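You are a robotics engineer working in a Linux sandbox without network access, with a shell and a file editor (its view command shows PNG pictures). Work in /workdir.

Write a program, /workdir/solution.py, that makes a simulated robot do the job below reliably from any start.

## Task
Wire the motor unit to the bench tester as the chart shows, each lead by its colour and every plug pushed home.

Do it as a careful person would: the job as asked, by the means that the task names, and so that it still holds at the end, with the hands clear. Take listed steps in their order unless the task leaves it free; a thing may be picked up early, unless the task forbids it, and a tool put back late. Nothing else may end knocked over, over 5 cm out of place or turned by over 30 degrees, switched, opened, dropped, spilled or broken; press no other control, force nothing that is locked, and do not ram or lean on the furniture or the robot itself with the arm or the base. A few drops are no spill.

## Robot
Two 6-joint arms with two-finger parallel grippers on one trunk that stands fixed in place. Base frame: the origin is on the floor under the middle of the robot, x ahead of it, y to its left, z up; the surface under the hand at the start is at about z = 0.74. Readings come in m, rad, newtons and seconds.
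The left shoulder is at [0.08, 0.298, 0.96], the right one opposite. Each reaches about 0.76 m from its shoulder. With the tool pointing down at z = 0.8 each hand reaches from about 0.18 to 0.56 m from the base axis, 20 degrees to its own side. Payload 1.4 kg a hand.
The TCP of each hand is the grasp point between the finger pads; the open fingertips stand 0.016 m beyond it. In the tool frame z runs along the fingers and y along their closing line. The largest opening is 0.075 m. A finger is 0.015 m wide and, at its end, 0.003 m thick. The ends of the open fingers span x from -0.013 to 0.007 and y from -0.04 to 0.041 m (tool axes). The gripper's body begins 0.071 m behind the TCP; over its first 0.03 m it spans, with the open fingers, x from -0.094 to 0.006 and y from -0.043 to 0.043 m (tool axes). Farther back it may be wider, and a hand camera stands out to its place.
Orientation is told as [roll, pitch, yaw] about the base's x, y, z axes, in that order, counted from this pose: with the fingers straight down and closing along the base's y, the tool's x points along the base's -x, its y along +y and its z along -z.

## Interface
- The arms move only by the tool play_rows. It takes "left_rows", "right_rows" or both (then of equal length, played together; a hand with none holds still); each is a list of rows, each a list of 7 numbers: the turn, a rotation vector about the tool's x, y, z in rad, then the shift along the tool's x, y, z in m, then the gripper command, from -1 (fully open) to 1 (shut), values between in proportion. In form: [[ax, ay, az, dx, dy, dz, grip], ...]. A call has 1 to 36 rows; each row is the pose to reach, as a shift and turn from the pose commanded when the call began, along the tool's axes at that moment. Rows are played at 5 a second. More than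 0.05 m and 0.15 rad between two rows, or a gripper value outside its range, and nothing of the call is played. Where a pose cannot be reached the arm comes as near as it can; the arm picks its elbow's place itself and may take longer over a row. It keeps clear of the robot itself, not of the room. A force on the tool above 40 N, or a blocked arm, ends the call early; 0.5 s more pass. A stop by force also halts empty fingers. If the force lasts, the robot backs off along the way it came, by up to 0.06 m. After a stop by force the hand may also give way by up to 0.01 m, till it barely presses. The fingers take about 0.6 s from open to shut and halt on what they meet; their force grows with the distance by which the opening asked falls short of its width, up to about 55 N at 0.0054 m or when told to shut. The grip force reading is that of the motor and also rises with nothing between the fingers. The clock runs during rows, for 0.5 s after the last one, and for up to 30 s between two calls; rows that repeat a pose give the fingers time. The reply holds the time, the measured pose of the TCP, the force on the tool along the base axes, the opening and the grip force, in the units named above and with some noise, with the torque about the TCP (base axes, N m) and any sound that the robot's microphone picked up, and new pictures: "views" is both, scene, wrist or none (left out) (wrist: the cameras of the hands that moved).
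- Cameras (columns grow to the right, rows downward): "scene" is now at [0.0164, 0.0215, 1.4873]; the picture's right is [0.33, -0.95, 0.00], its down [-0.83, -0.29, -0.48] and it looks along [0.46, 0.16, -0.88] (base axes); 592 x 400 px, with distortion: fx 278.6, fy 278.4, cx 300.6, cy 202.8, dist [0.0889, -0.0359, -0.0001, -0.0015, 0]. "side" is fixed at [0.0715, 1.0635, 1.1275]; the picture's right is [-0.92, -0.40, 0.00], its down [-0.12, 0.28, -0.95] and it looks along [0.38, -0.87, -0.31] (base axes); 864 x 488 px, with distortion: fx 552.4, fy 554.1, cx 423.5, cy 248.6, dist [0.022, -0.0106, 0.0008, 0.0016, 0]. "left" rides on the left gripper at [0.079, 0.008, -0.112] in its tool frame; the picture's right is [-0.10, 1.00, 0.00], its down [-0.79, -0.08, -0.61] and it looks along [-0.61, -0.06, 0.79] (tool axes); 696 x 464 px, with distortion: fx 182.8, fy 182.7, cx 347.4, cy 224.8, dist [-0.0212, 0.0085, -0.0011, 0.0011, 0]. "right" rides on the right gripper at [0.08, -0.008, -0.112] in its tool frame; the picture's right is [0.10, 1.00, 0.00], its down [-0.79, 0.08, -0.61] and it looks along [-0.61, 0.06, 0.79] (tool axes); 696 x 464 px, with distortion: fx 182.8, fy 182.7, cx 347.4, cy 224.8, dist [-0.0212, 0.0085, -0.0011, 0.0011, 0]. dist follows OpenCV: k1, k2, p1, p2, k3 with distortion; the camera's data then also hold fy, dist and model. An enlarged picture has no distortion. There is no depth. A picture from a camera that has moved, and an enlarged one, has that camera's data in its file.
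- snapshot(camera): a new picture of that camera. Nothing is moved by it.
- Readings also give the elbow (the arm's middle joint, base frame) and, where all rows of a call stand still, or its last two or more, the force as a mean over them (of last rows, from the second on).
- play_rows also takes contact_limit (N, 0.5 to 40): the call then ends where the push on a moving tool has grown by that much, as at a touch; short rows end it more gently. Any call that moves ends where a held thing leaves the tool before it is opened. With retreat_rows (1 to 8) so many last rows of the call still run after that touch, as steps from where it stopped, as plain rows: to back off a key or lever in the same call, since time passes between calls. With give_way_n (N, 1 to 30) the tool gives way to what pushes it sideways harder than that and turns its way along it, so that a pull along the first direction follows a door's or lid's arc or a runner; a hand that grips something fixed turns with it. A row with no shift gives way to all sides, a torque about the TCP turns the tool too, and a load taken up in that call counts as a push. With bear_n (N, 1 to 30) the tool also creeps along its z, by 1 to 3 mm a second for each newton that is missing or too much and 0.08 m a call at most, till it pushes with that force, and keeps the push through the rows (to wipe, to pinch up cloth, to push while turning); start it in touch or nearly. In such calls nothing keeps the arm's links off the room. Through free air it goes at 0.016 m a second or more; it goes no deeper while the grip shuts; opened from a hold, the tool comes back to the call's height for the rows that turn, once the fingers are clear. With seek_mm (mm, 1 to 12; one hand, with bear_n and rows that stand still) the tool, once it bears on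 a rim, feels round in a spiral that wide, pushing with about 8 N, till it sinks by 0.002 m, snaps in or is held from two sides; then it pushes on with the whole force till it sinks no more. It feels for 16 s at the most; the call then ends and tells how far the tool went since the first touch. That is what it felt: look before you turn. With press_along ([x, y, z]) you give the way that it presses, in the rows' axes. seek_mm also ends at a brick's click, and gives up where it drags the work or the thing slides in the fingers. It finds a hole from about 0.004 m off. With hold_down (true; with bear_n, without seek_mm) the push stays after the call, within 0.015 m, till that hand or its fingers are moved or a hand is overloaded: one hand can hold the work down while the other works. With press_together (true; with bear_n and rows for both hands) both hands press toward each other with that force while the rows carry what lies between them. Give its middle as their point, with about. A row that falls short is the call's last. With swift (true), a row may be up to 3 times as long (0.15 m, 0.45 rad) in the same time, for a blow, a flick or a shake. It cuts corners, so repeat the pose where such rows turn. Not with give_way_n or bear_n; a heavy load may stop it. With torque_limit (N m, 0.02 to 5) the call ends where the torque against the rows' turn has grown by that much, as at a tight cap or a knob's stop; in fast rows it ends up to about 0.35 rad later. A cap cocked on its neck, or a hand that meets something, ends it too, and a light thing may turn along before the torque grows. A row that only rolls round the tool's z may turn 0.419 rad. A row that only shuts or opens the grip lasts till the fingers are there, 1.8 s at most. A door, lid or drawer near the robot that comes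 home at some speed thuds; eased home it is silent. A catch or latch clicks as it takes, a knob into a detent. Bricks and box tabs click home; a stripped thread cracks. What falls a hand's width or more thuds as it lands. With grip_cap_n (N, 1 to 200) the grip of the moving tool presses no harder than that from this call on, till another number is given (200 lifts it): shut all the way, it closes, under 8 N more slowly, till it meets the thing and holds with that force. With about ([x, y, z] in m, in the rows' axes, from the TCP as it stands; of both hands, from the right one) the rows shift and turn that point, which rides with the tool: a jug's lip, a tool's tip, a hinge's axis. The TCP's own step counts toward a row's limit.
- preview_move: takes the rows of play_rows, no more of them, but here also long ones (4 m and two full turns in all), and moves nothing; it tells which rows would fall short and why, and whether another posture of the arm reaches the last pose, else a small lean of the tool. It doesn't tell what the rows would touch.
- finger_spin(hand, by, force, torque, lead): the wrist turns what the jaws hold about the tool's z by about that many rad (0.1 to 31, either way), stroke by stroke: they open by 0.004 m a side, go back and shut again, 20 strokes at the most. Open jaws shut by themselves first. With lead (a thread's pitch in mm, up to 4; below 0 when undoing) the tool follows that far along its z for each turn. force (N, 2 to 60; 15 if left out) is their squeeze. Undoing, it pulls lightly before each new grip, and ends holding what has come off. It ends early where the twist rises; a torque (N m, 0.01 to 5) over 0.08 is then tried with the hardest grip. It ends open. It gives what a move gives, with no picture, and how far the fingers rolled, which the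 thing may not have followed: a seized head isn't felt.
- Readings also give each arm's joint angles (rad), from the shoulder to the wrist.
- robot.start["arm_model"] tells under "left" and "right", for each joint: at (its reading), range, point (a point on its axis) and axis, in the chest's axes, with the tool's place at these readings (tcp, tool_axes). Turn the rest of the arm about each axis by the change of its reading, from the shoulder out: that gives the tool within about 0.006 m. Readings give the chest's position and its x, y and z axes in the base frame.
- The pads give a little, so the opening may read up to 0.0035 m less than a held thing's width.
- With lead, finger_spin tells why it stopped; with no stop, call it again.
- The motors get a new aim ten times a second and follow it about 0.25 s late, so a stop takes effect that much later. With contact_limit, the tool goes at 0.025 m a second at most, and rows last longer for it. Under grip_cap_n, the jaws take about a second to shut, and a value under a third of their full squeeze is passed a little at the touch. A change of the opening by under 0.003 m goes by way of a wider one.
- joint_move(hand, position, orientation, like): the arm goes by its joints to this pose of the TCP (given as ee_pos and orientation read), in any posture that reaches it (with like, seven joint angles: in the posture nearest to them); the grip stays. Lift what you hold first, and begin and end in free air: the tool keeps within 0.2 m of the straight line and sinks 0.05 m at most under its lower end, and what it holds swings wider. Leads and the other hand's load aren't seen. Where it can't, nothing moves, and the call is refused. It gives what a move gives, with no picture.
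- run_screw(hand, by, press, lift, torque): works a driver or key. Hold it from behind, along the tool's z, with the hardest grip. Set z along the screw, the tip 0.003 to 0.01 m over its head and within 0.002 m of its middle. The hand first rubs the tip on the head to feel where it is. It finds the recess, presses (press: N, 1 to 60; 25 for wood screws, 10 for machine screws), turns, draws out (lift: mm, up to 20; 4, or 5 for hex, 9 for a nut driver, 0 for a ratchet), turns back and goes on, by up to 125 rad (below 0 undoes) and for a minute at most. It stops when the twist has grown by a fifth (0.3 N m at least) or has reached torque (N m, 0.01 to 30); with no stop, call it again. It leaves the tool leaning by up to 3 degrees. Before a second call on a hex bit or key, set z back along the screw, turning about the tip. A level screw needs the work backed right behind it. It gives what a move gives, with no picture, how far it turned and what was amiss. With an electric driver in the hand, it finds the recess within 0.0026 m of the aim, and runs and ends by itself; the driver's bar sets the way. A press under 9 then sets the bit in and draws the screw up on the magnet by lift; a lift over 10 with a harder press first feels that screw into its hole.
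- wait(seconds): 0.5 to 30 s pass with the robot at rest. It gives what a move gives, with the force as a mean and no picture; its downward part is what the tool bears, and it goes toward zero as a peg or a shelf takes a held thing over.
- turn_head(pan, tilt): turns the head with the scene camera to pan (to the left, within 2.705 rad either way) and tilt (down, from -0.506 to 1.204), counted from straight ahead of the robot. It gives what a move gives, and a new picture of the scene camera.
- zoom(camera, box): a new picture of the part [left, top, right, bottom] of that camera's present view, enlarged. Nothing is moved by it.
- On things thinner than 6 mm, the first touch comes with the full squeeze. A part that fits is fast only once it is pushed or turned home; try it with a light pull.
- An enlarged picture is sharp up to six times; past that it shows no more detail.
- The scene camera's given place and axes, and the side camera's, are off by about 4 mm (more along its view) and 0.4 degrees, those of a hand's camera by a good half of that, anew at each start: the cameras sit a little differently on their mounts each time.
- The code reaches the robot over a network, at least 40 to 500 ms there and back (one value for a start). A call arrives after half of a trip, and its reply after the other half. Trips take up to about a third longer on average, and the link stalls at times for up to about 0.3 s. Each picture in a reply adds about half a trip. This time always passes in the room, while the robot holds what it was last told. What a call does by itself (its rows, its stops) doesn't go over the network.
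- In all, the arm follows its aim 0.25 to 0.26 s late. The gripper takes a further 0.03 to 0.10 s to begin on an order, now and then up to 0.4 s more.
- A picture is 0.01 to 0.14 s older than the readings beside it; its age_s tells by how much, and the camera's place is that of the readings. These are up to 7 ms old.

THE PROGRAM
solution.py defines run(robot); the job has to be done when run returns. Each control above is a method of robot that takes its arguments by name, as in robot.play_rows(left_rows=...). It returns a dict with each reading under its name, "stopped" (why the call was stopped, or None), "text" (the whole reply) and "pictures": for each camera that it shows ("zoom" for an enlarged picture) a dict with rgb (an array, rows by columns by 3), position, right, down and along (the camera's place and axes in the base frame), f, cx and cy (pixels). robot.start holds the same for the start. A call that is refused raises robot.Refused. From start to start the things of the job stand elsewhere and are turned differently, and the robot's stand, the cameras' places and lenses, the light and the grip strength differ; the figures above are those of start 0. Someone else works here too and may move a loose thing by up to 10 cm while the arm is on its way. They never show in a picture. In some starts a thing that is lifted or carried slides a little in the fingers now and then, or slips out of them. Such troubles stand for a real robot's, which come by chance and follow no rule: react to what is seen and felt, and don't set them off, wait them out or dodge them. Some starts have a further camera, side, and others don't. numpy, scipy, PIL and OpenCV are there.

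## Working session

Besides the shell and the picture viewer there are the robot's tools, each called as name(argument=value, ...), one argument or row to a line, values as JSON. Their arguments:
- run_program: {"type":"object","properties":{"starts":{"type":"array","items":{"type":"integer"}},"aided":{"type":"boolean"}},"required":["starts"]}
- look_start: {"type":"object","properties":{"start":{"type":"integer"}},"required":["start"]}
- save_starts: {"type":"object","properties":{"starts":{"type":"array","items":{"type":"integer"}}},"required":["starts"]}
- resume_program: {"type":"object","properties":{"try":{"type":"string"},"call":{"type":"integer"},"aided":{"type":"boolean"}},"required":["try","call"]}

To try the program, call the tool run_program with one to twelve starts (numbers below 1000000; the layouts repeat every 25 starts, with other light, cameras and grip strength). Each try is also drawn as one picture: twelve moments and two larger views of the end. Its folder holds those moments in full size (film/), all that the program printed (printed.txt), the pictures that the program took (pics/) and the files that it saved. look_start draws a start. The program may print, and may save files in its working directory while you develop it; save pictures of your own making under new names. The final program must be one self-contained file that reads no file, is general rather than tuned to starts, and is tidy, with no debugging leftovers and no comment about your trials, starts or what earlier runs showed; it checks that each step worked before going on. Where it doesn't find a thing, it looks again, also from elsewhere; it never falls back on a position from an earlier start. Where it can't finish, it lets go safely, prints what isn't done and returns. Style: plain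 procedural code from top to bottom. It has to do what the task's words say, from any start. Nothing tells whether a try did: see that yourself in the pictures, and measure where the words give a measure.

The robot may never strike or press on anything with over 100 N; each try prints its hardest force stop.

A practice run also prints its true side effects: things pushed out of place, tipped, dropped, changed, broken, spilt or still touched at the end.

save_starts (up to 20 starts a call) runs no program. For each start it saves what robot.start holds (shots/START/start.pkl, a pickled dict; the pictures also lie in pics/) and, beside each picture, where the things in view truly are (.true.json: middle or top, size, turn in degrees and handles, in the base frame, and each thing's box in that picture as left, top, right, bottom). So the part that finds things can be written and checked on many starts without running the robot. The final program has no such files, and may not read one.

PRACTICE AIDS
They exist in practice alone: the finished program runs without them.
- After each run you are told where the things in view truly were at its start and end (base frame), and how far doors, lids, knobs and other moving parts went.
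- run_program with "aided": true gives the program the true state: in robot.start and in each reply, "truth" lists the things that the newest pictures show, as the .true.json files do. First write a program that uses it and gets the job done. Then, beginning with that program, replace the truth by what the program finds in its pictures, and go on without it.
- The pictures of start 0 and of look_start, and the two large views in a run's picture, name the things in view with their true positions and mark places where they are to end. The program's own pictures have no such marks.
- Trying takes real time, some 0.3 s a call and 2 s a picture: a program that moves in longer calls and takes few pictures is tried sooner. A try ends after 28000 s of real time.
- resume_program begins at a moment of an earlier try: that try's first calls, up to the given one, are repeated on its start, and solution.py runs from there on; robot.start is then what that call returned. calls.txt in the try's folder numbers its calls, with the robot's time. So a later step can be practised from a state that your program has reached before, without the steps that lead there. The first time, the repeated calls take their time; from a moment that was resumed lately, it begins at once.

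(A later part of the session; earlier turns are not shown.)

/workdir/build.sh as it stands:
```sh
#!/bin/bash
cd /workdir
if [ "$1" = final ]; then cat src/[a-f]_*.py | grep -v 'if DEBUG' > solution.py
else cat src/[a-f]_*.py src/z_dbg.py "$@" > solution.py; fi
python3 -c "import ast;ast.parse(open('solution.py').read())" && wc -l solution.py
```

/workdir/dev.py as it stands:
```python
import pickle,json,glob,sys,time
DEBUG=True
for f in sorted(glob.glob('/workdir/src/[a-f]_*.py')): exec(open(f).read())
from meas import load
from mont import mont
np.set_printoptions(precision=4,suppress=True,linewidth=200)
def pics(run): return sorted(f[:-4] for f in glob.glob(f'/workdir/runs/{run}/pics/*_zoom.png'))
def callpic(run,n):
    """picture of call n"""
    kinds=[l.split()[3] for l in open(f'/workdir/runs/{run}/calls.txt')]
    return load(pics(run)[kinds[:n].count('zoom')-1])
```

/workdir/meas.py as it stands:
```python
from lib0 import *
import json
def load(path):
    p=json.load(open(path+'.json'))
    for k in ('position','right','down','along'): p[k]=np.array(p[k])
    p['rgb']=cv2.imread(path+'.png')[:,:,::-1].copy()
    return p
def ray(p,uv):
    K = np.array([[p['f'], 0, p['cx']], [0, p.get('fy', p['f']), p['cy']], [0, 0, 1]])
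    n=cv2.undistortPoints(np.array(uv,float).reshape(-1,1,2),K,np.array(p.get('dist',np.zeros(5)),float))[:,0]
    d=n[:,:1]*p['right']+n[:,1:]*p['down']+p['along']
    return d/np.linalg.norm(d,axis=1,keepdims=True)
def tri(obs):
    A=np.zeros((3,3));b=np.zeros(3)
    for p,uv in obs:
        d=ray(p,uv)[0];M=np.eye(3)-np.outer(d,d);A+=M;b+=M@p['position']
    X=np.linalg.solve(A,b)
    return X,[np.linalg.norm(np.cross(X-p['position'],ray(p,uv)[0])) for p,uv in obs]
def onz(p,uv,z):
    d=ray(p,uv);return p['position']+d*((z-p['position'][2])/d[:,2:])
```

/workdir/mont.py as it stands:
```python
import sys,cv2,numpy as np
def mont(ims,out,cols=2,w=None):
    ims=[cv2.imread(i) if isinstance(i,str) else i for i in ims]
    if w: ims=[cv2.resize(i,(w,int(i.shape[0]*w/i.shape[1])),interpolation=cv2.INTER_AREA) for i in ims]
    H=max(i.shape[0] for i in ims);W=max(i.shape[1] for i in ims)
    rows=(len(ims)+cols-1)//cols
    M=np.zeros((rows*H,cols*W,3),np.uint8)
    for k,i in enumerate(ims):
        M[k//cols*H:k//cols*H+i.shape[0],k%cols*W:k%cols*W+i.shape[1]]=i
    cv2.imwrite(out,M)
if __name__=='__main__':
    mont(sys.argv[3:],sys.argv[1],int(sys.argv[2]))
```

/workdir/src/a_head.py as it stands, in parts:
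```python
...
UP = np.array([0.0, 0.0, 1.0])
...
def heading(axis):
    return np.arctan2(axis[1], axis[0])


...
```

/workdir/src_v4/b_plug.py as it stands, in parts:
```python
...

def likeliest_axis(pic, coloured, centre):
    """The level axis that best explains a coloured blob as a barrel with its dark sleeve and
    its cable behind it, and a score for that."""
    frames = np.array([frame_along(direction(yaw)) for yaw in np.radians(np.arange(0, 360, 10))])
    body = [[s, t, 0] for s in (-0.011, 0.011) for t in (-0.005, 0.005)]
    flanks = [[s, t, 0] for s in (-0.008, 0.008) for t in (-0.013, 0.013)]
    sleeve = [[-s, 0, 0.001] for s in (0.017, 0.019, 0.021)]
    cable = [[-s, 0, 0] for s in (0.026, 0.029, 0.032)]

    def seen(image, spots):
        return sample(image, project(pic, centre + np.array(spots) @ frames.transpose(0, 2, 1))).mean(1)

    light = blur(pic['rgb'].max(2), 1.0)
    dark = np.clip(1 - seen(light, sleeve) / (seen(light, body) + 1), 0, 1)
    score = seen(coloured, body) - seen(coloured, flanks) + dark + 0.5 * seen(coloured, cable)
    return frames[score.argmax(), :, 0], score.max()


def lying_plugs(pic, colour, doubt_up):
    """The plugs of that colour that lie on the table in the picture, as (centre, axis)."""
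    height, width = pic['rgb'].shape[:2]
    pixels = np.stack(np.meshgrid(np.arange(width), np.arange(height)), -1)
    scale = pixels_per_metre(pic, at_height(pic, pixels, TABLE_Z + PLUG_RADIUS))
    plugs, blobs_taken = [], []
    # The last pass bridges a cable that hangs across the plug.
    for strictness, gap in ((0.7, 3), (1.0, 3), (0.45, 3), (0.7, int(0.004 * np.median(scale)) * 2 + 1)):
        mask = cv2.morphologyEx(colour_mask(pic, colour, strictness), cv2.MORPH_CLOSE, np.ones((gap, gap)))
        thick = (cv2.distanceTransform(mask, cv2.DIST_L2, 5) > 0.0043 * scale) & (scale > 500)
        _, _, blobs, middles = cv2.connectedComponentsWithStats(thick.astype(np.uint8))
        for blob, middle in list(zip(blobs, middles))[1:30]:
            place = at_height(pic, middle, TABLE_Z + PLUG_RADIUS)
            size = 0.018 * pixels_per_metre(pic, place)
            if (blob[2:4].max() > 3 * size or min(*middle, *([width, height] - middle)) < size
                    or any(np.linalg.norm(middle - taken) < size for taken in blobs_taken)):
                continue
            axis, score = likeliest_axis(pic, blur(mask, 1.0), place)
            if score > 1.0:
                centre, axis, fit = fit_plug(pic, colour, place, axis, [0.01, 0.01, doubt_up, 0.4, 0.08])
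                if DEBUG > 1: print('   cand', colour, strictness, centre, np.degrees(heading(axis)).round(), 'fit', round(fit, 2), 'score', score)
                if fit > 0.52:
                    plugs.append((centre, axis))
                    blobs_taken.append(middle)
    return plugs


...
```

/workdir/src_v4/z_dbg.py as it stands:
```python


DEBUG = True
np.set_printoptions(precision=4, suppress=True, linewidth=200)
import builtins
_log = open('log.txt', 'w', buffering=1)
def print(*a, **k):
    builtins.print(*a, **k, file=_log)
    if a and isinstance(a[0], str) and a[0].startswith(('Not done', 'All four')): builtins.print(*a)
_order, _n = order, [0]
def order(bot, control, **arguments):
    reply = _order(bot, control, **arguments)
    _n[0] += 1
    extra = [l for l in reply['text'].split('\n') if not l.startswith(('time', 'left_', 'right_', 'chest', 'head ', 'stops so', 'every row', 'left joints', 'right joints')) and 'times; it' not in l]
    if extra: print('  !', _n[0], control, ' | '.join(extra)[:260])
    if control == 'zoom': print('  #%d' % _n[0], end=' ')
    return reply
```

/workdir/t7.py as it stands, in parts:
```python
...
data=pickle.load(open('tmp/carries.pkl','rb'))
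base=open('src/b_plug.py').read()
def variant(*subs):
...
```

```bash
cd /workdir && python3 mkresume.py 022_start1017 && ./build.sh resume_run.py && grep -n 'found\|^===' runs/022_start1017/log.txt | sed -n 1,60p | cut -c1-130; sed -n 296,304p runs/022_start1017/calls.txt
```

```text
{'motor unit': array([0.5638, 0.2704, 0.7884]), 'tester': array([ 0.5708, -0.2092,  0.7749])}
1270 solution.py
3:  #8   #9   #10   #11   #12   #13 found motor unit blue [0.3686 0.3966 0.7475] 64.0 clutter 0.0
4:=== 9 s motor unit blue try 1  left
12:  #24 found tester blue [ 0.3875 -0.3487  0.7475] -60.0 clutter 0.0
13:=== 27 s tester blue try 1  right
20:=== 43 s tester blue try 1 carry
35:=== 72 s motor unit blue try 1 carry
50:  #61 found motor unit green [0.5289 0.4768 0.7475] 65.0 clutter 0.0
51:=== 100 s motor unit green try 1  left
59:  #72 found tester green [ 0.417  -0.2567  0.7474] -73.0 clutter 0.0
60:=== 116 s tester green try 1  right
67:=== 131 s motor unit green try 1 carry
90:=== 166 s tester green try 1 carry
105:  #113 found motor unit yellow [0.5341 0.3902 0.7476] 63.0 clutter 0.097
106:  #114 found motor unit red [0.5398 0.3634 0.7475] 39.0 clutter 0.111
107:=== 194 s motor unit yellow try 1  left
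109:=== 194 s motor unit yellow try 1 None left
119:  #128 found motor unit yellow [0.5341 0.3902 0.7476] 63.0 clutter 0.097
120:  #129 found motor unit red [0.5399 0.3635 0.7475] 39.0 clutter 0.111
121:=== 214 s motor unit yellow try 2  left
123:=== 214 s motor unit yellow try 2 None left
135:  #147 found motor unit yellow [0.5344 0.3956 0.7476] 70.0 clutter 0.003
136:=== 238 s motor unit yellow try 3  left
137:=== 238 s motor unit yellow try 3 None left
148:=== 238 s motor unit yellow try 3 None right
159:  #166 found motor unit yellow [0.5344 0.3955 0.7476] 70.0 clutter 0.002
160:=== 238 s motor unit yellow try 4  left
161:=== 238 s motor unit yellow try 4 None left
172:=== 238 s motor unit yellow try 4 None right
183:  #185 found motor unit red [0.5505 0.3636 0.7475] 35.0 clutter 0.029
184:=== 238 s motor unit red try 1  left
186:=== 238 s motor unit red try 1 None left
195:  #202 found motor unit red [0.4734 0.4639 0.7475] 48.0 clutter 0.179
196:=== 275 s motor unit red try 2  left
204:  #215 found motor unit red [0.4802 0.4649 0.7475] 52.0 clutter 0.147
205:=== 296 s motor unit red try 3  left
212:=== 312 s motor unit red try 3 carry
215:  #234 found motor unit red [0.5563 0.2416 0.7476] -61.0 clutter 0.0
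216:=== 331 s motor unit red try 4  left
218:=== 331 s motor unit red try 4 None left
220:=== 331 s motor unit red try 4 None right
222:  #235 found tester red [ 0.4797 -0.2727  0.7475] -47.0 clutter 0.0
223:=== 331 s tester red try 1  right
230:=== 347 s tester red try 1 carry
253:  #279 found motor unit yellow [0.4843 0.4935 0.7476] 79.0 clutter 0.0
254:=== 388 s motor unit yellow try 5  left
262:=== 404 s motor unit yellow try 5 carry
277:  #303 found motor unit red [0.5561 0.2411 0.7477] 120.0 clutter 0.042
278:=== 433 s motor unit red try 5  left
280:=== 433 s motor unit red try 5 None left
282:=== 433 s motor unit red try 5 None right
284:  #304 found motor unit red [0.556  0.2412 0.7477] 120.0 clutter 0.041
285:=== 433 s motor unit red try 6  left
287:=== 433 s motor unit red try 6 None left
289:=== 433 s motor unit red try 6 None right
291:  #305 found motor unit red [0.5561 0.2412 0.7477] 120.0 clutter 0.041
292:=== 433 s motor unit red try 7  left
294:=== 433 s motor unit red try 7 None left
296:=== 433 s motor unit red try 7 None right
298:  #306 found motor unit red [0.5561 0.2412 0.7477] 120.0 clutter 0.042
299:=== 433 s motor unit red try 8  left
296 419.1 s play_rows
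297 419.3 s zoom
298 422.6 s play_rows
299 425.5 s play_rows
300 427.0 s play_rows
301 428.7 s play_rows
302 433.1 s play_rows
303 433.3 s zoom
304 433.9 s zoom
```

resume_program(
  try="022_start1017",
  call=302,
)

```text
start 1017: the program ran to its end; ended at 1022 s after 352 calls; force stops 0; side effects: none; picture: runs/028_start1017/film.png
truly, at the start (base frame, m): red lead middle [0.465, 0.018, 0.743]; red plug middle [0.543, 0.351, 0.748], turned -68.0 degrees; red plug middle [0.48, -0.359, 0.747], turned -166.0 degrees; blue lead middle [0.346, 0.009, 0.743]; blue plug middle [0.365, 0.383, 0.747], turned -26.0 degrees; blue plug middle [0.386, -0.364, 0.747], turned -150.0 degrees; yellow lead middle [0.506, 0.002, 0.743]; yellow plug middle [0.53, 0.376, 0.747], turned -27.0 degrees; yellow plug middle [0.54, -0.371, 0.747], turned -151.0 degrees; green lead middle [0.43, 0.1, 0.743]; green plug middle [0.524, 0.461, 0.747], turned -25.0 degrees; green plug middle [0.415, -0.271, 0.747], turned -164.0 degrees; outlet guard middle [0.405, 0.62, 0.77], turned -90.0 degrees; new impeller middle [0.53, 0.59, 0.752], turned -80.0 degrees
truly, at the end (base frame, m): red lead middle [0.434, 0.046, 0.755]; red plug middle [0.551, 0.332, 0.782], turned -90.0 degrees; red plug middle [0.55, -0.244, 0.782], turned -91.0 degrees; blue lead middle [0.389, 0.041, 0.754]; blue plug middle [0.552, 0.284, 0.782], turned -90.0 degrees; blue plug middle [0.552, -0.148, 0.782], turned -90.0 degrees; yellow lead middle [0.437, -0.039, 0.749]; yellow plug middle [0.426, 0.282, 0.751], turned -22.0 degrees; yellow plug middle [0.551, -0.292, 0.782], turned -90.0 degrees; green lead middle [0.41, 0.006, 0.755]; green plug middle [0.551, 0.189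, 0.782], turned -93.0 degrees; green plug middle [0.551, -0.196, 0.782], turned -90.0 degrees; outlet guard middle [0.405, 0.62, 0.77], turned -90.0 degrees
Not done: the yellow plug is not home in socket 3 from the left of the motor unit
```

```bash
cd /workdir && grep -v 'face \|preview\|gaps\|^  *[0-9. ]*\]$' runs/028_start1017/log.txt | cut -c1-170 | head -230
```

```text
  #4   #5 check motor unit green home [-0.   0.7  0. ] 0.87
check motor unit yellow home [ 0.  -0.2  0. ] 0.88
check motor unit blue home [ 0.5 -0.1  0. ] 0.88
check motor unit red out [0. 0. 0.] 0.0
  #6 check tester blue home [0.5 0.1 0. ] 0.82
check tester green home [-0.3 -0.   0. ] 0.87
check tester red home [ 0.  -0.1  0. ] 0.84
check tester yellow out [0. 0. 0.] 0.0
  #7 found motor unit red [0.5562 0.2413 0.7477] 120.0 clutter 0.045
=== 439 s motor unit red try 1  left
=== 439 s motor unit red try 1 None left
=== 439 s motor unit red try 1 None left
=== 439 s motor unit red try 1 CABLE dist 0.046 left
=== 439 s motor unit red try 1 CABLE dist 0.041 left
=== 439 s motor unit red try 1 CABLE dist 0.125 left
  grasp is left [-1.217  0.3    0.088  0.087]
  #11   hover [-12.6  -8.7 -13.2] 0.0
  #16   pinch [  4.9   3.  -10.4] [1.0, -1.1, 6.5] {'red': np.uint64(0), 'yellow': np.uint64(40), 'green': np.uint64(0), 'blue': np.uint64(0)}
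  width 0.0032 55.9 [1.0, -1.1, 6.5] WRONG
  #20 found motor unit red [0.556  0.2428 0.7477] 120.0 clutter 0.041
=== 464 s motor unit red try 2  left
=== 464 s motor unit red try 2 None left
=== 464 s motor unit red try 2 None left
=== 464 s motor unit red try 2 CABLE dist 0.045 left
=== 464 s motor unit red try 2 CABLE dist 0.053 left
=== 464 s motor unit red try 2 CABLE dist 0.129 left
  grasp is left [-0.994  0.3    0.084  0.097]
  #24   hover [-12.1  -8.9 -13.6] 0.0
  hover [-12.4  -9.  -13.3] 0.015
  hover [-11.7  -8.8 -14. ] -0.015
  hover []
  width 0.0312 0.1 [-1.7, 0.4, 1.4] WRONG
  #28 found motor unit red [0.556  0.2428 0.7476] 120.0 clutter 0.043
=== 479 s motor unit red try 3 None left
=== 479 s motor unit red try 3 None left
=== 479 s motor unit red try 3 CABLE dist 0.045 left
=== 479 s motor unit red try 3 CABLE dist 0.053 left
=== 479 s motor unit red try 3 CABLE dist 0.062 left
  grasp is left [3.673 0.75  0.057 0.002]
  #32   hover [ -4.6 -15.6 -15.5] 0.0
  hover [ -7.7 -13.4 -12.3] 0.015
  hover [ -3.5 -16.6 -16.4] -0.015
  hover []
  width 0.0312 0.2 [0.0, 1.3, 1.6] WRONG
  #36 found motor unit red [0.556  0.2428 0.7476] 120.0 clutter 0.043
=== 494 s motor unit red try 4 None left
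=== 494 s motor unit red try 4 CABLE dist 0.045 left
=== 494 s motor unit red try 4 CABLE dist 0.053 left
=== 494 s motor unit red try 4 CABLE dist 0.062 left
  grasp is left [3.879 0.75  0.058 0.001]
  #40   hover [ -8.7 -12.  -12.3] 0.015
  hover [ -3.5 -14.1 -16.6] -0.015
  hover []
  width 0.0312 0.0 [1.8, 1.6, -0.1] WRONG
  #44 found tester yellow [ 0.5333 -0.2558  0.7475] -46.0 clutter 0.087
=== 508 s tester yellow try 1  right
=== 508 s tester yellow try 1 None right
=== 508 s tester yellow try 1 None right
  grasp is right [ 0.4    0.75  -0.034  0.   ]
  #48   hover [ -2.4 -15.3  -8.2] 0.0
  #51   tips [-0.8 -2.5 -0.5] [ 0.1 -2.6  0.7] 
  grasp [  8.2   3.9 -21.5] [-49.4  -2.3] fit 0.69 F [0.0, -0.4, 1.0]
  ! 52 play_rows stopped in row 11 (right hand): the force on the tool changed by as much as was asked; the commanded pose now lies on the row's line, as far along as the
  #53   grasp [ 2.2  2.  -2.4] [-49.5  -2.1] fit 0.52 F [-2.5, -0.1, 2.9]
  width 0.0024 56.0 [-1.8, 0.2, 2.3] 
  lay at [ 0.4658 -0.4092  0.7475] -40.0 1.0
  ! 56 play_rows heard: pop, thud
  #61 found tester yellow [ 0.4635 -0.4057  0.7474] -44.0 clutter 0.172
=== 538 s tester yellow try 2  right
  grasp is right [ 0.     0.75   0.001 -0.008]
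  #65   hover [  2.4 -14.6  -5.7] 0.0
  #68   tips [-0.6  1.   0.7] [ 0.5 -2.3 -0.7] aside
  grasp [  8.7  -0.9 -24.1] [-47.5  -1.5] fit 0.72 F [-3.0, 0.9, 2.4]
  ! 69 play_rows stopped in row 10 (right hand): the force on the tool changed by as much as was asked; the commanded pose now lies on the row's line, as far along as the
  #70   grasp [ 2.5 -9.1 -8.9] [-60.1   2.6] fit 0.76 F [-0.9, 1.4, 2.0]
  width 0.0304 0.2 [-0.9, 1.4, 2.0] WRONG
  #74 found tester yellow [ 0.46   -0.4153  0.7475] -57.0 clutter 0.081
=== 559 s tester yellow try 3  right
  grasp is right [ 0.     0.75   0.001 -0.008]
  #78   hover [  3.4 -17.4  -6.2] 0.0
  #81   tips [0. 0. 0.] [ 0.5 -2.3 -0.7] aside
  grasp [  8.8  -1.1 -21.1] [-60.8  -0.9] fit 0.68 F [-0.2, -0.5, 1.0]
  #83   grasp [-0.9 -0.9 -0.2] [-63.4   1.5] fit 0.74 F [-4.4, 1.3, 7.8]
  width 0.0126 55.9 [-2.6, 1.1, 3.4] 
=== 573 s tester yellow try 3 carry
      held [-0.5  0.2 14.1] [-46.7   0. ] fit 0.82 F [-3.1, -0.2, 2.0]
    tip [-42.9  11.5  -1.7] [ 1.7 -3.8]
      held [-0.6  0.1 14. ] [-46.8  -0.1] fit 0.83 F [-0.5, 1.1, 1.2]
    tip [-11.4   0.1  -1. ] [0.6 0.1]
      held [-0.6  0.3 14.2] [-46.8  -0.1] fit 0.83 F [-5.0, -0.5, 1.9]
    tip [-1.9 -0.4  0.2] [0.4 0.7]
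      held [-0.3  0.1 14.1] [-46.9  -0.1] fit 0.83 F [-9.0, -0.1, 5.0]
    tip [ 5.2 -0.1 -0.2] [ 0.3 -0. ]
  ! 93 play_rows heard: snap
    home heard: snap [-20.0, 0.7, 3.3]
  #98 check motor unit green home [-0.   0.3  0. ] 0.88
check motor unit yellow home [ 0.3 -0.9  0. ] 0.89
check motor unit blue home [ 0.4 -0.3 -0. ] 0.85
check motor unit red out [0. 0. 0.] 0.0
  #99 check tester blue home [ 0.4 -0.   0. ] 0.83
check tester green home [-0.3 -0.1  0. ] 0.84
check tester red out [0. 0. 0.] 0.0
check tester yellow home [-0.1 -0.1  0. ] 0.85
  #100 found motor unit red [0.537  0.2644 0.7475] -153.0 clutter 0.126
=== 601 s motor unit red try 5  left
=== 601 s motor unit red try 5 None left
=== 601 s motor unit red try 5 None left
=== 601 s motor unit red try 5 CABLE dist 0.059 left
  grasp is left [3.413 0.75  0.054 0.004]
  #104   hover [-2.7 -2.7 -8. ] 0.0
  hover [-3.7 -3.4 -7.4] 0.015
  hover [-1.4 -1.7 -8.8] -0.015
  hover []
  width 0.0312 0.0 [0.0, -0.4, 3.2] WRONG
  #108 found motor unit red [0.537  0.2644 0.7475] -153.0 clutter 0.125
=== 617 s motor unit red try 6  left
=== 617 s motor unit red try 6 None left
=== 617 s motor unit red try 6 None left
=== 617 s motor unit red try 6 CABLE dist 0.051 left
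  grasp is left [3.126 0.75  0.046 0.003]
  #112   hover [ -2.4  -4.4 -11.1] 0.0
  hover [ -1.4  -4.  -11.7] -0.015
  hover []
  width 0.0312 0.1 [-0.4, 0.1, 3.2] WRONG
  #116 found motor unit red [0.537  0.2644 0.7475] -153.0 clutter 0.124
=== 632 s motor unit red try 7 None left
=== 632 s motor unit red try 7 None left
=== 632 s motor unit red try 7 CABLE dist 0.051 left
  grasp is left [2.932 0.75  0.046 0.004]
  #120   hover [ -1.6  -5.3 -12.2] 0.0
  #125   pinch [-1.6  0.2 -2.4] [-2.3, 0.1, 1.7] {'red': np.uint64(8), 'yellow': np.uint64(34), 'green': np.uint64(0), 'blue': np.uint64(0)}
  width 0.003 55.9 [-2.3, 0.1, 1.7] WRONG
  #129 found motor unit red [0.5462 0.2586 0.7476] 17.0 clutter 0.11
=== 656 s motor unit red try 8  left
=== 656 s motor unit red try 8 None left
=== 656 s motor unit red try 8 None left
  grasp is left [-0.4    0.75  -0.034  0.   ]
  #133   hover [ -2.5  -9.4 -13.2] 0.0
  hover [ -3.5  -9.8 -13.2] 0.015
  #136   tips [0. 0. 0.] [0. 0. 0.] 
  grasp [  8.9  -8.9 -22.4] [15.9 -2.3] fit 0.63 F [-3.5, 0.9, 1.9]
  ! 137 play_rows stopped in row 12 (left hand): the force on the tool changed by as much as was asked; the commanded pose now lies on the row's line, as far along as the
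  #138   grasp [ 1.7 -2.8 -2.7] [19.1 -0.9] fit 0.43 F [-2.7, -0.4, 3.7]
  width 0.0026 56.1 [-0.5, 0.4, 1.8] 
  lay at [0.4588 0.4704 0.7475] 40.0 1.0
  ! 141 play_rows heard: pop
  #146 found tester red [ 0.4797 -0.2908  0.7475] -58.0 clutter 0.0
=== 688 s tester red try 1  right
  grasp is right [0.    0.75  0.001 0.   ]
  #150   hover [  2.4 -15.9  -5.1] 0.0
  #153   tips [ 0.7 -0.8 -0.8] [ 0.2 -2.1  0.6] 
  grasp [  6.9   1.7 -20.5] [-62.1  -1. ] fit 0.89 F [-4.8, -1.7, 2.0]
  #155   grasp [ 1.5 -1.3 -1.3] [-62.1  -0.9] fit 0.82 F [0.5, 0.8, 1.9]
  width 0.0126 55.6 [-0.8, -0.5, 3.2] 
=== 703 s tester red try 1 carry
      held [-2.9 -0.3 16. ] [-47.7   0.1] fit 0.83 F [-3.0, -0.9, 2.0]
    tip [-18.3   0.1   2.9] [-0.4 -0.2]
      held [-2.6 -0.1 15.6] [-47.8   0. ] fit 0.85 F [-4.3, 0.0, 1.7]
    tip [-0.5  0.4  2.7] [0.1 0.9]
      held [-2.3  0.  16. ] [-47.8  -0.1] fit 0.85 F [-4.3, 0.0, 0.6]
    tip [-3.   0.5  0.8] [0.2 0.2]
      held [-2.4 -0.6 15.8] [-47.7  -0.1] fit 0.85 F [-8.0, 0.5, 5.2]
    tip [ 5.2 -0.1 -0.2] [ 0.4 -0.7]
  ! 165 play_rows heard: snap
    home heard: snap [-23.8, -1.4, 4.4]
  #170 check motor unit green home [0.3 0.7 0. ] 0.85
check motor unit yellow out [0. 0. 0.] 0.0
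check motor unit blue home [ 0.4 -0.3  0. ] 0.85
check motor unit red out [0. 0. 0.] 0.0
  #171 check tester blue home [ 0.8 -0.1  0. ] 0.85
check tester green home [0.6 0.  0. ] 0.89
check tester red home [ 0.1 -0.2  0. ] 0.86
check tester yellow out [-5.2  4.6 -0. ] 0.82
  #172 found motor unit yellow [0.4487 0.4347 0.7475] 78.0 clutter 0.098
  #173 found motor unit red [0.4691 0.4493 0.7475] 62.0 clutter 0.2
=== 731 s motor unit yellow try 1  left
  grasp is left [0.    0.75  0.001 0.008]
  #177   hover []
  width 0.0306 0.0 [0.1, -0.2, 1.6] WRONG
  #181 found motor unit yellow [0.4487 0.4354 0.7475] 74.0 clutter 0.088
  #182 found motor unit red [0.4692 0.4492 0.7475] 62.0 clutter 0.201
=== 747 s motor unit yellow try 2  left
  grasp is left [0.14  0.75  0.001 0.008]
  #186   hover []
  width 0.0306 0.1 [1.0, -1.1, 2.1] WRONG
  #190 found motor unit yellow [0.4487 0.4355 0.7475] 74.0 clutter 0.088
  #191 found motor unit red [0.4692 0.4493 0.7475] 62.0 clutter 0.201
=== 761 s motor unit yellow try 3 None left
  grasp is left [0.    0.3   0.001 0.008]
  #195   hover [-15.2 -19.1  -1.9] 0.0
  #198   tips [0. 0. 0.] [0. 0. 0.] aside
  grasp [ 11.8  -5.3 -20.4] [ 69.1 -23.1] fit 0.86 F [-0.7, 0.0, 1.3]
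  #200   grasp [ 2.  -1.   0.1] [ 68.4 -22.3] fit 0.8 F [-3.7, -1.1, 3.2]
  width 0.0131 56.0 [0.5, 0.8, 3.1] 
  lay at [0.4438 0.4704 0.7475] 40.0 1.0
  ! 203 play_rows heard: pop
  #208 found motor unit yellow [0.4342 0.4704 0.7474] 46.0 clutter 0.0
=== 789 s motor unit yellow try 4  left
  grasp is left [0.    0.75  0.001 0.   ]
  #212   hover []
  width 0.0309 0.1 [-1.3, -1.3, 1.3] WRONG
  #216 found motor unit yellow [0.4341 0.4704 0.7474] 46.0 clutter 0.0
=== 802 s motor unit yellow try 5  left
  grasp is left [0.14  0.75  0.001 0.   ]
  #220   hover []
  width 0.0309 0.1 [0.0, -0.5, 2.3] WRONG
  #224 found motor unit yellow [0.4342 0.4706 0.7474] 46.0 clutter 0.0
=== 814 s motor unit yellow try 6 None left
  grasp is left [0.    0.3   0.001 0.   ]
  #228   hover []
  width 0.0309 0.1 [-0.1, 0.2, 1.0] WRONG
  #232 found motor unit yellow [0.4342 0.4706 0.7474] 46.0 clutter 0.0
=== 828 s motor unit yellow try 7 None left
  grasp is left [ 0.     0.75  -0.034  0.   ]
  #236   hover []
  width 0.0309 0.0 [0.1, -1.1, 1.9] WRONG
  #240 found motor unit yellow [0.4342 0.4705 0.7474] 46.0 clutter 0.0
=== 840 s motor unit yellow try 8 CABLE dist 0.037 left
  grasp is left [-0.106  0.3   -0.034  0.006]
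  #244   hover []
  width 0.0309 0.0 [0.3, 1.3, 2.1] WRONG
  #248 found motor unit yellow [0.4342 0.4705 0.7474] 46.0 clutter 0.0
=== 854 s motor unit yellow try 9 CABLE dist 0.037 left
  grasp is left [-0.105  0.    -0.037  0.006]
  #252   hover []
  width 0.0309 0.0 [3.2, 2.7, 0.1] WRONG
  #256 found motor unit yellow [0.4342 0.4706 0.7474] 46.0 clutter 0.0
=== 867 s motor unit yellow try 10 CABLE dist 0.037 left
  grasp is left [-0.106  0.75  -0.031  0.006]
  #260   hover []
```

View /workdir/runs/028_start1017/film.png

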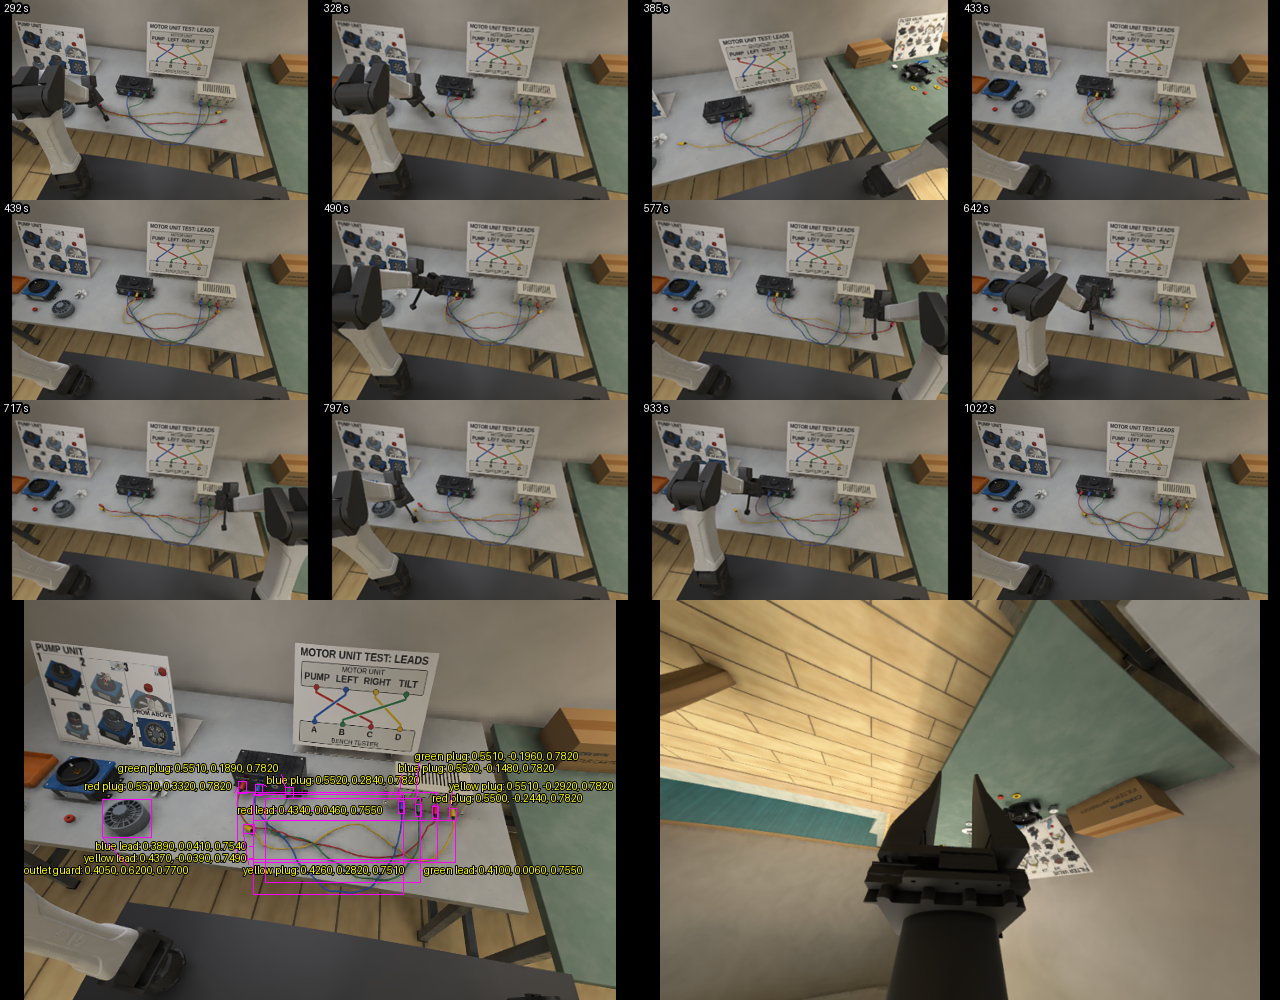

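```bash
cd /workdir && head -5 runs/028_start1017/calls.txt; wc -l runs/028_start1017/calls.txt; ls runs/028_start1017/pics | wc -l;  ls runs/028_start1017/pics | head; grep -c zoom runs/028_start1017/calls.txt
```

```text
1 3.5 s play_rows
2 7.6 s play_rows
3 8.9 s turn_head
4 9.1 s zoom
5 9.4 s zoom
654 runs/028_start1017/calls.txt
210
346_scene.json
346_scene.png
347_left.json
347_left.png
348_right.json
348_right.png
351_scene.json
351_scene.png
352_zoom.json
352_zoom.png
202
```

```bash
cd /workdir && cat >> dev.py <<'EOF'
def rpic(run,base,n):
    """picture of call n of a run resumed at call base"""
    kinds=[l.split()[3] for l in open(f'/workdir/runs/{run}/calls.txt')]
    return load(pics(run)[kinds[base:base+n].count('zoom')-1])
def show(ps,name='tmp/v.png',cols=3,size=(522,348)):
    ims=[cv2.resize(p['rgb'],size) for p in ps]
    while len(ims)%cols: ims.append(0*ims[0])
    cv2.imwrite(name,np.vstack([np.hstack(ims[i:i+cols]) for i in range(0,len(ims),cols)])[:,:,::-1])
EOF
python3 -c "
exec(open('dev.py').read())
show([rpic('028_start1017',302,n) for n in (44,51,53,208,212,228,177,138,61)])
"
```

```text
(no output)
```

View /workdir/tmp/v.png

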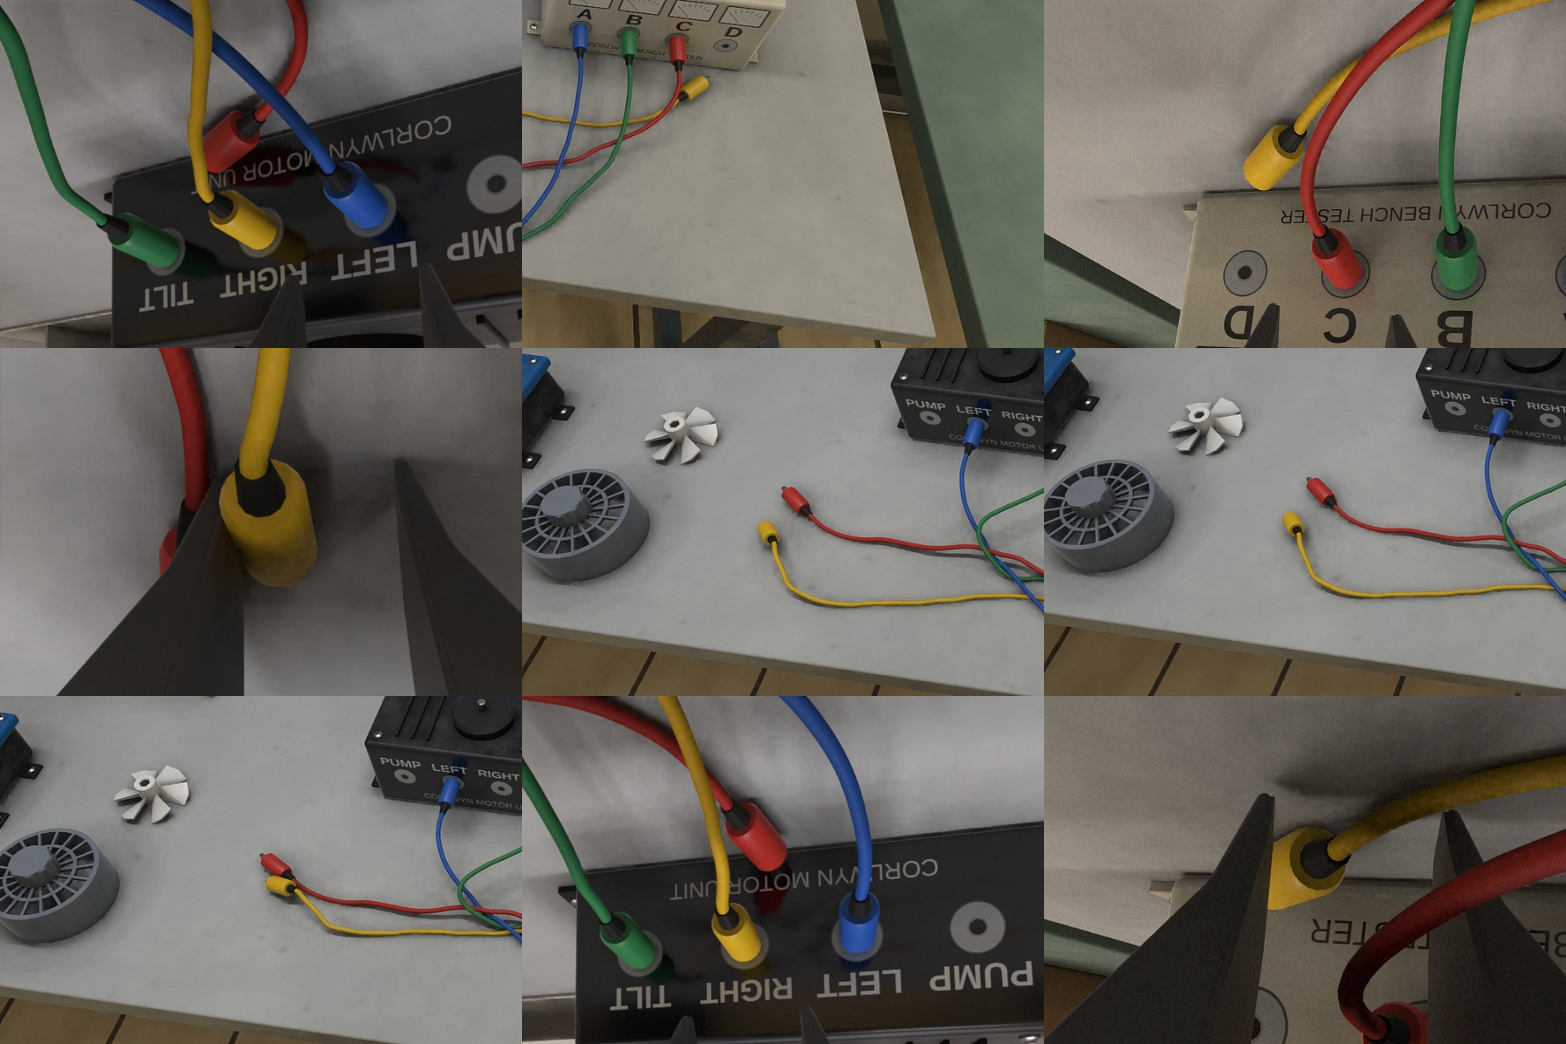

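```bash
cd /workdir && python3 -c "
exec(open('dev.py').read())
DEBUG=2
ps=[rpic('028_start1017',306,n) for n in (177,212,220,228,104,24)]
for k in range(4): pass
import itertools
kinds=[l.split()[3] for l in open('/workdir/runs/028_start1017/calls.txt')]
ps=[load(pics('028_start1017')[kinds[302:306+n].count('zoom')-1]) for n in (177,212,220,228,104,24)]
for p,c in zip(ps,['yellow']*4+['red']*2):
    print('--');
    for h in (0,-0.012):
        print(h,lying_plugs(dict(p,position=p['position']-h*UP),c,0.012))
show(ps)
"
```

```text
--
   cand yellow 0.7 [0.4368 0.4276 0.746 ] 66.0 fit 0.42 score 1.0750905
   cand yellow 1.0 [0.4368 0.4274 0.7461] 67.0 fit 0.42 score 1.0413339
   cand yellow 0.45 [0.4369 0.4277 0.7459] 66.0 fit 0.42 score 1.1221484
   cand yellow 0.7 [0.433  0.4193 0.7465] 65.0 fit 0.36 score 1.5088271
0 []
   cand yellow 0.7 [0.4374 0.4295 0.7564] 66.0 fit 0.35 score 1.4044161
   cand yellow 1.0 [0.4373 0.4295 0.7563] 66.0 fit 0.34 score 1.3090146
   cand yellow 0.45 [0.4373 0.4295 0.7564] 66.0 fit 0.34 score 1.4829043
   cand yellow 0.7 [0.4341 0.4224 0.756 ] 67.0 fit 0.38 score 1.561146
-0.012 []
--
   cand yellow 0.7 [0.4164 0.4502 0.7431] 31.0 fit 0.29 score 1.0532664
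0 []
   cand yellow 0.7 [0.4292 0.4593 0.7508] 54.0 fit 0.32 score 1.0688983
   cand yellow 1.0 [0.4292 0.4592 0.7509] 53.0 fit 0.28 score 1.0700426
   cand yellow 0.45 [0.4292 0.4591 0.7509] 52.0 fit 0.29 score 1.0804739
   cand yellow 0.7 [0.4257 0.4526 0.7487] 57.0 fit 0.33 score 1.3430047
-0.012 []
--
   cand yellow 0.7 [0.4212 0.4523 0.7402] 48.0 fit 0.35 score 1.1444252
0 []
   cand yellow 0.7 [0.4227 0.4541 0.7502] 47.0 fit 0.33 score 1.5174147
-0.012 []
--
   cand yellow 0.7 [0.4211 0.4482 0.7448] 48.0 fit 0.47 score 1.4457636
   cand yellow 1.0 [0.421  0.4482 0.7449] 48.0 fit 0.46 score 1.4697248
   cand yellow 0.45 [0.421  0.4481 0.7451] 48.0 fit 0.44 score 1.4973829
   cand yellow 0.7 [0.4209 0.4481 0.7451] 48.0 fit 0.45 score 1.4328452
0 []
   cand yellow 0.7 [0.4213 0.4484 0.7563] 48.0 fit 0.47 score 1.8430792
   cand yellow 1.0 [0.4212 0.4483 0.7565] 48.0 fit 0.48 score 1.7307062
   cand yellow 0.45 [0.4214 0.4485 0.7561] 48.0 fit 0.46 score 1.9570874
   cand yellow 0.7 [0.421  0.4482 0.7569] 49.0 fit 0.46 score 1.6676152
-0.012 []
--
   cand red 0.7 [0.5345 0.2618 0.7395] 26.0 fit 0.87 score 1.868897
0 [(array([0.5345, 0.2618, 0.7395]), array([ 0.9003,  0.4349, -0.0198]))]
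   cand red 0.7 [0.5355 0.2626 0.7508] 26.0 fit 0.89 score 1.753723
   cand red 0.7 [0.6009 0.2622 0.7466] 150.0 fit 0.15 score 1.0410264
-0.012 [(array([0.5355, 0.2626, 0.7508]), array([ 0.9014,  0.4328, -0.014 ]))]
--
   cand red 0.7 [0.5438 0.2338 0.7342] -66.0 fit 0.92 score 1.8554368
   cand red 0.45 [0.5551 0.2275 0.7435] 53.0 fit 0.13 score 1.0575062
0 [(array([0.5438, 0.2338, 0.7342]), array([ 0.4104, -0.911 , -0.0399]))]
   cand red 0.7 [0.5442 0.234  0.7457] -66.0 fit 0.96 score 2.0325425
   cand red 0.7 [0.5741 0.2414 0.7475] 30.0 fit 0.0 score 1.4852676
   cand red 1.0 [0.5742 0.2415 0.7475] 30.0 fit 0.0 score 1.4098434
   cand red 0.45 [0.5666 0.2322 0.7463] 56.0 fit 0.17 score 1.0096592
   cand red 0.45 [0.574  0.2413 0.7475] 30.0 fit 0.0 score 1.4830861
-0.012 [(array([0.5442, 0.234 , 0.7457]), array([ 0.4103, -0.9111, -0.04  ]))]
```

View /workdir/tmp/v.png

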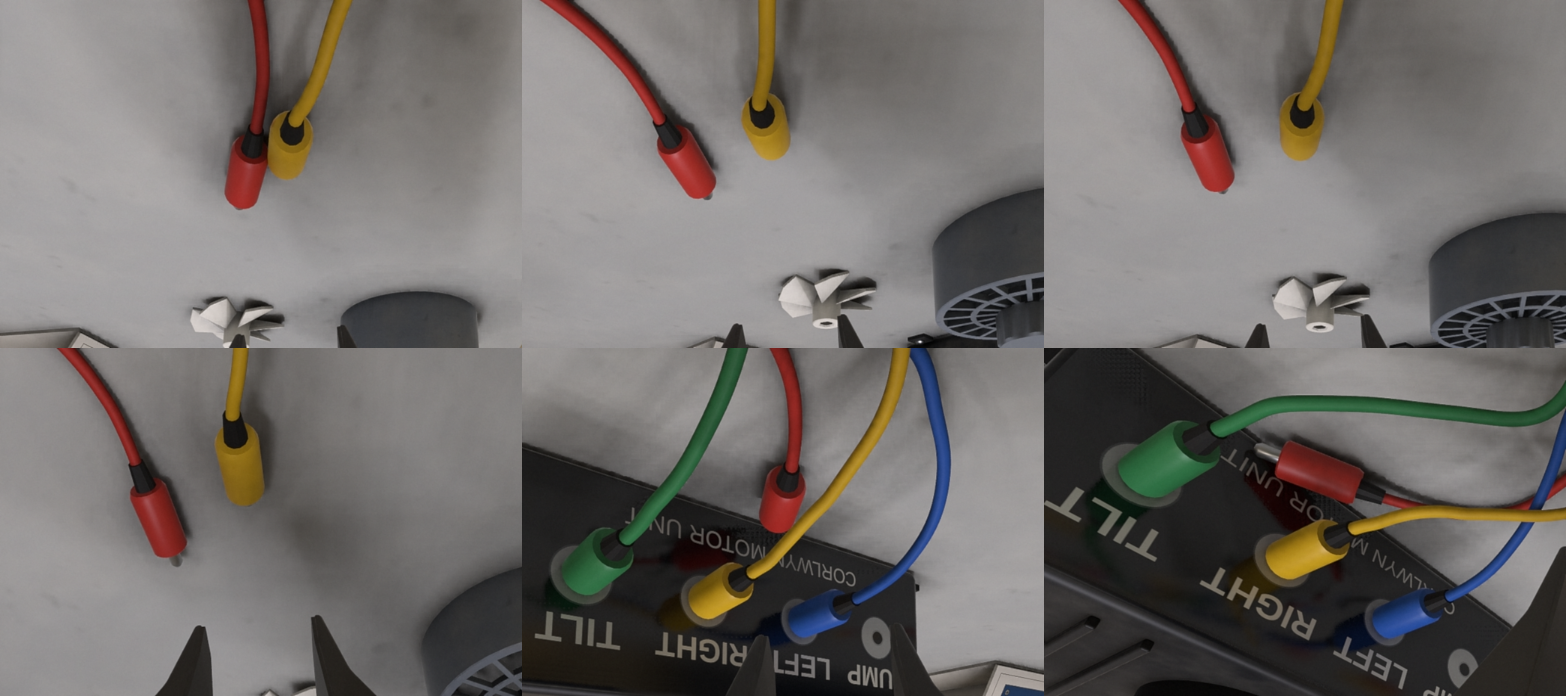

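```bash
cd /workdir && python3 summ.py 01[5-9] 020 021 022 024 026 | grep -o '^[0-9]*_start[0-9]*\|[MT][rgby][0-9]*([^)]*NOSNAP[^)]*)' | awk '/start/{r=$0;n++;next}{print r,$0}END{print n,"runs"}'
```

```text
018_start104 Tb1(93s room*1 NOSNAP)
018_start111 My1(224s room*1 NOSNAP)
018_start111 My1(254s room*1 NOSNAP)
018_start118 Tg1(180s room*1 NOSNAP fit0.54)
018_start118 Mr1(287s room*1 NOSNAP)
018_start119 Mg1(478s room*1 NOSNAP)
018_start120 Tg2(165s room*2 NOSNAP fit0.52)
019_start117 Mb1(67s room*1 NOSNAP)
019_start121 My2(249s stopped*1 room*2 NOSNAP)
020_start117 Tb1(40s room*1 NOSNAP)
020_start117 My1(227s stopped*1 room*1 NOSNAP)
020_start142 Tg0(147s stopped*1 NOSNAP)
020_start142 Mr3(256s NOSNAP fit0.55)
020_start142 Tr1(335s stopped*1 room*1 NOSNAP)
021_start1007 Mr1(238s room*1 NOSNAP)
021_start1009 Ty1(441s room*1 NOSNAP)
022_start1016 Tb2(53s room*2 NOSNAP fit0.54)
022_start1017 Mr0(312s NOSNAP fit0.32)
022_start1018 Mg1(140s stopped*1 room*1 NOSNAP)
022_start1018 Mr1(286s room*1 NOSNAP)
022_start1018 Tr1(362s stopped*1 room*1 NOSNAP)
022_start1020 My1(208s room*1 NOSNAP)
022_start1020 Ty1(378s stopped*1 room*1 NOSNAP)
022_start1021 Mg1(142s stopped*1 room*1 NOSNAP)
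022_start1021 My1(279s stopped*1 room*1 NOSNAP)
022_start1022 My2(189s NOSNAP fit0.52)
024_start1016 Mg1(150s room*1 NOSNAP)
024_start1017 Ty2(420s NOSNAP fit0.55)
026_start1026 Tb30(181s MISS MISS MISS MISS stopped*4 NOSNAP fit0.44)
80 runs
```

```bash
cd /workdir && cat > t_axis.py <<'EOF'
exec(open('dev.py').read())
DEBUG=False
kinds=[l.split()[3] for l in open('/workdir/runs/028_start1017/calls.txt')]
P=lambda n: load(pics('028_start1017')[kinds[302:306+n].count('zoom')-1])
import inspect
src=open('src/b_plug.py').read()
i=src.index('def likeliest_axis'); j=src.index('def lying_plugs')
exec(src[i:j].replace("    return frames[","    k=score.argmax(); print('   best',k*10,score[k].round(2),'opposite',max(score[(k+d)%36] for d in range(15,22)).round(2))\n    return frames["))
for n,c in ((7,'red'),(20,'red'),(100,'red'),(129,'red'),(44,'yellow'),(146,'red'),(208,'yellow'),(172,'yellow')):
    print(n,c); print([(a,np.degrees(heading(b)).round()) for a,b in lying_plugs(P(n),c,0.001)])
EOF
python3 t_axis.py
```

```text
7 red
   best 40 0.88 opposite 0.25
   best 130 1.73 opposite 1.63
   best 40 0.86 opposite 0.21
   best 40 0.85 opposite 0.24
[(array([0.556 , 0.2412, 0.7476]), np.float64(120.0))]
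20 red
   best 40 0.89 opposite 0.22
   best 130 1.8 opposite 1.69
   best 40 0.9 opposite 0.17
   best 40 0.89 opposite 0.22
[(array([0.5558, 0.2426, 0.7476]), np.float64(120.0))]
100 red
   best 150 0.77 opposite 0.29
   best 150 0.77 opposite 0.26
   best 150 0.82 opposite 0.32
   best 200 1.38 opposite 1.34
[(array([0.5368, 0.2643, 0.7475]), np.float64(-153.0))]
129 red
   best 230 0.88 opposite 0.52
   best 20 1.67 opposite 0.84
[(array([0.5459, 0.2585, 0.7476]), np.float64(17.0))]
44 yellow
   best 320 1.99 opposite 1.34
   best 310 0.96 opposite 0.44
   best 180 1.47 opposite 1.42
   best 210 0.66 opposite 0.64
   best 310 1.06 opposite 0.67
   best 310 0.96 opposite 0.44
[(array([ 0.5331, -0.2557,  0.7475]), np.float64(-45.0))]
146 red
   best 300 2.12 opposite 1.1
[(array([ 0.4794, -0.2907,  0.7475]), np.float64(-58.0))]
208 yellow
   best 40 1.15 opposite 0.57
[(array([0.4339, 0.4701, 0.7474]), np.float64(46.0))]
172 yellow
   best 70 1.87 opposite 0.83
   best 90 1.41 opposite 1.16
[(array([0.4486, 0.4343, 0.7475]), np.float64(80.0))]
```

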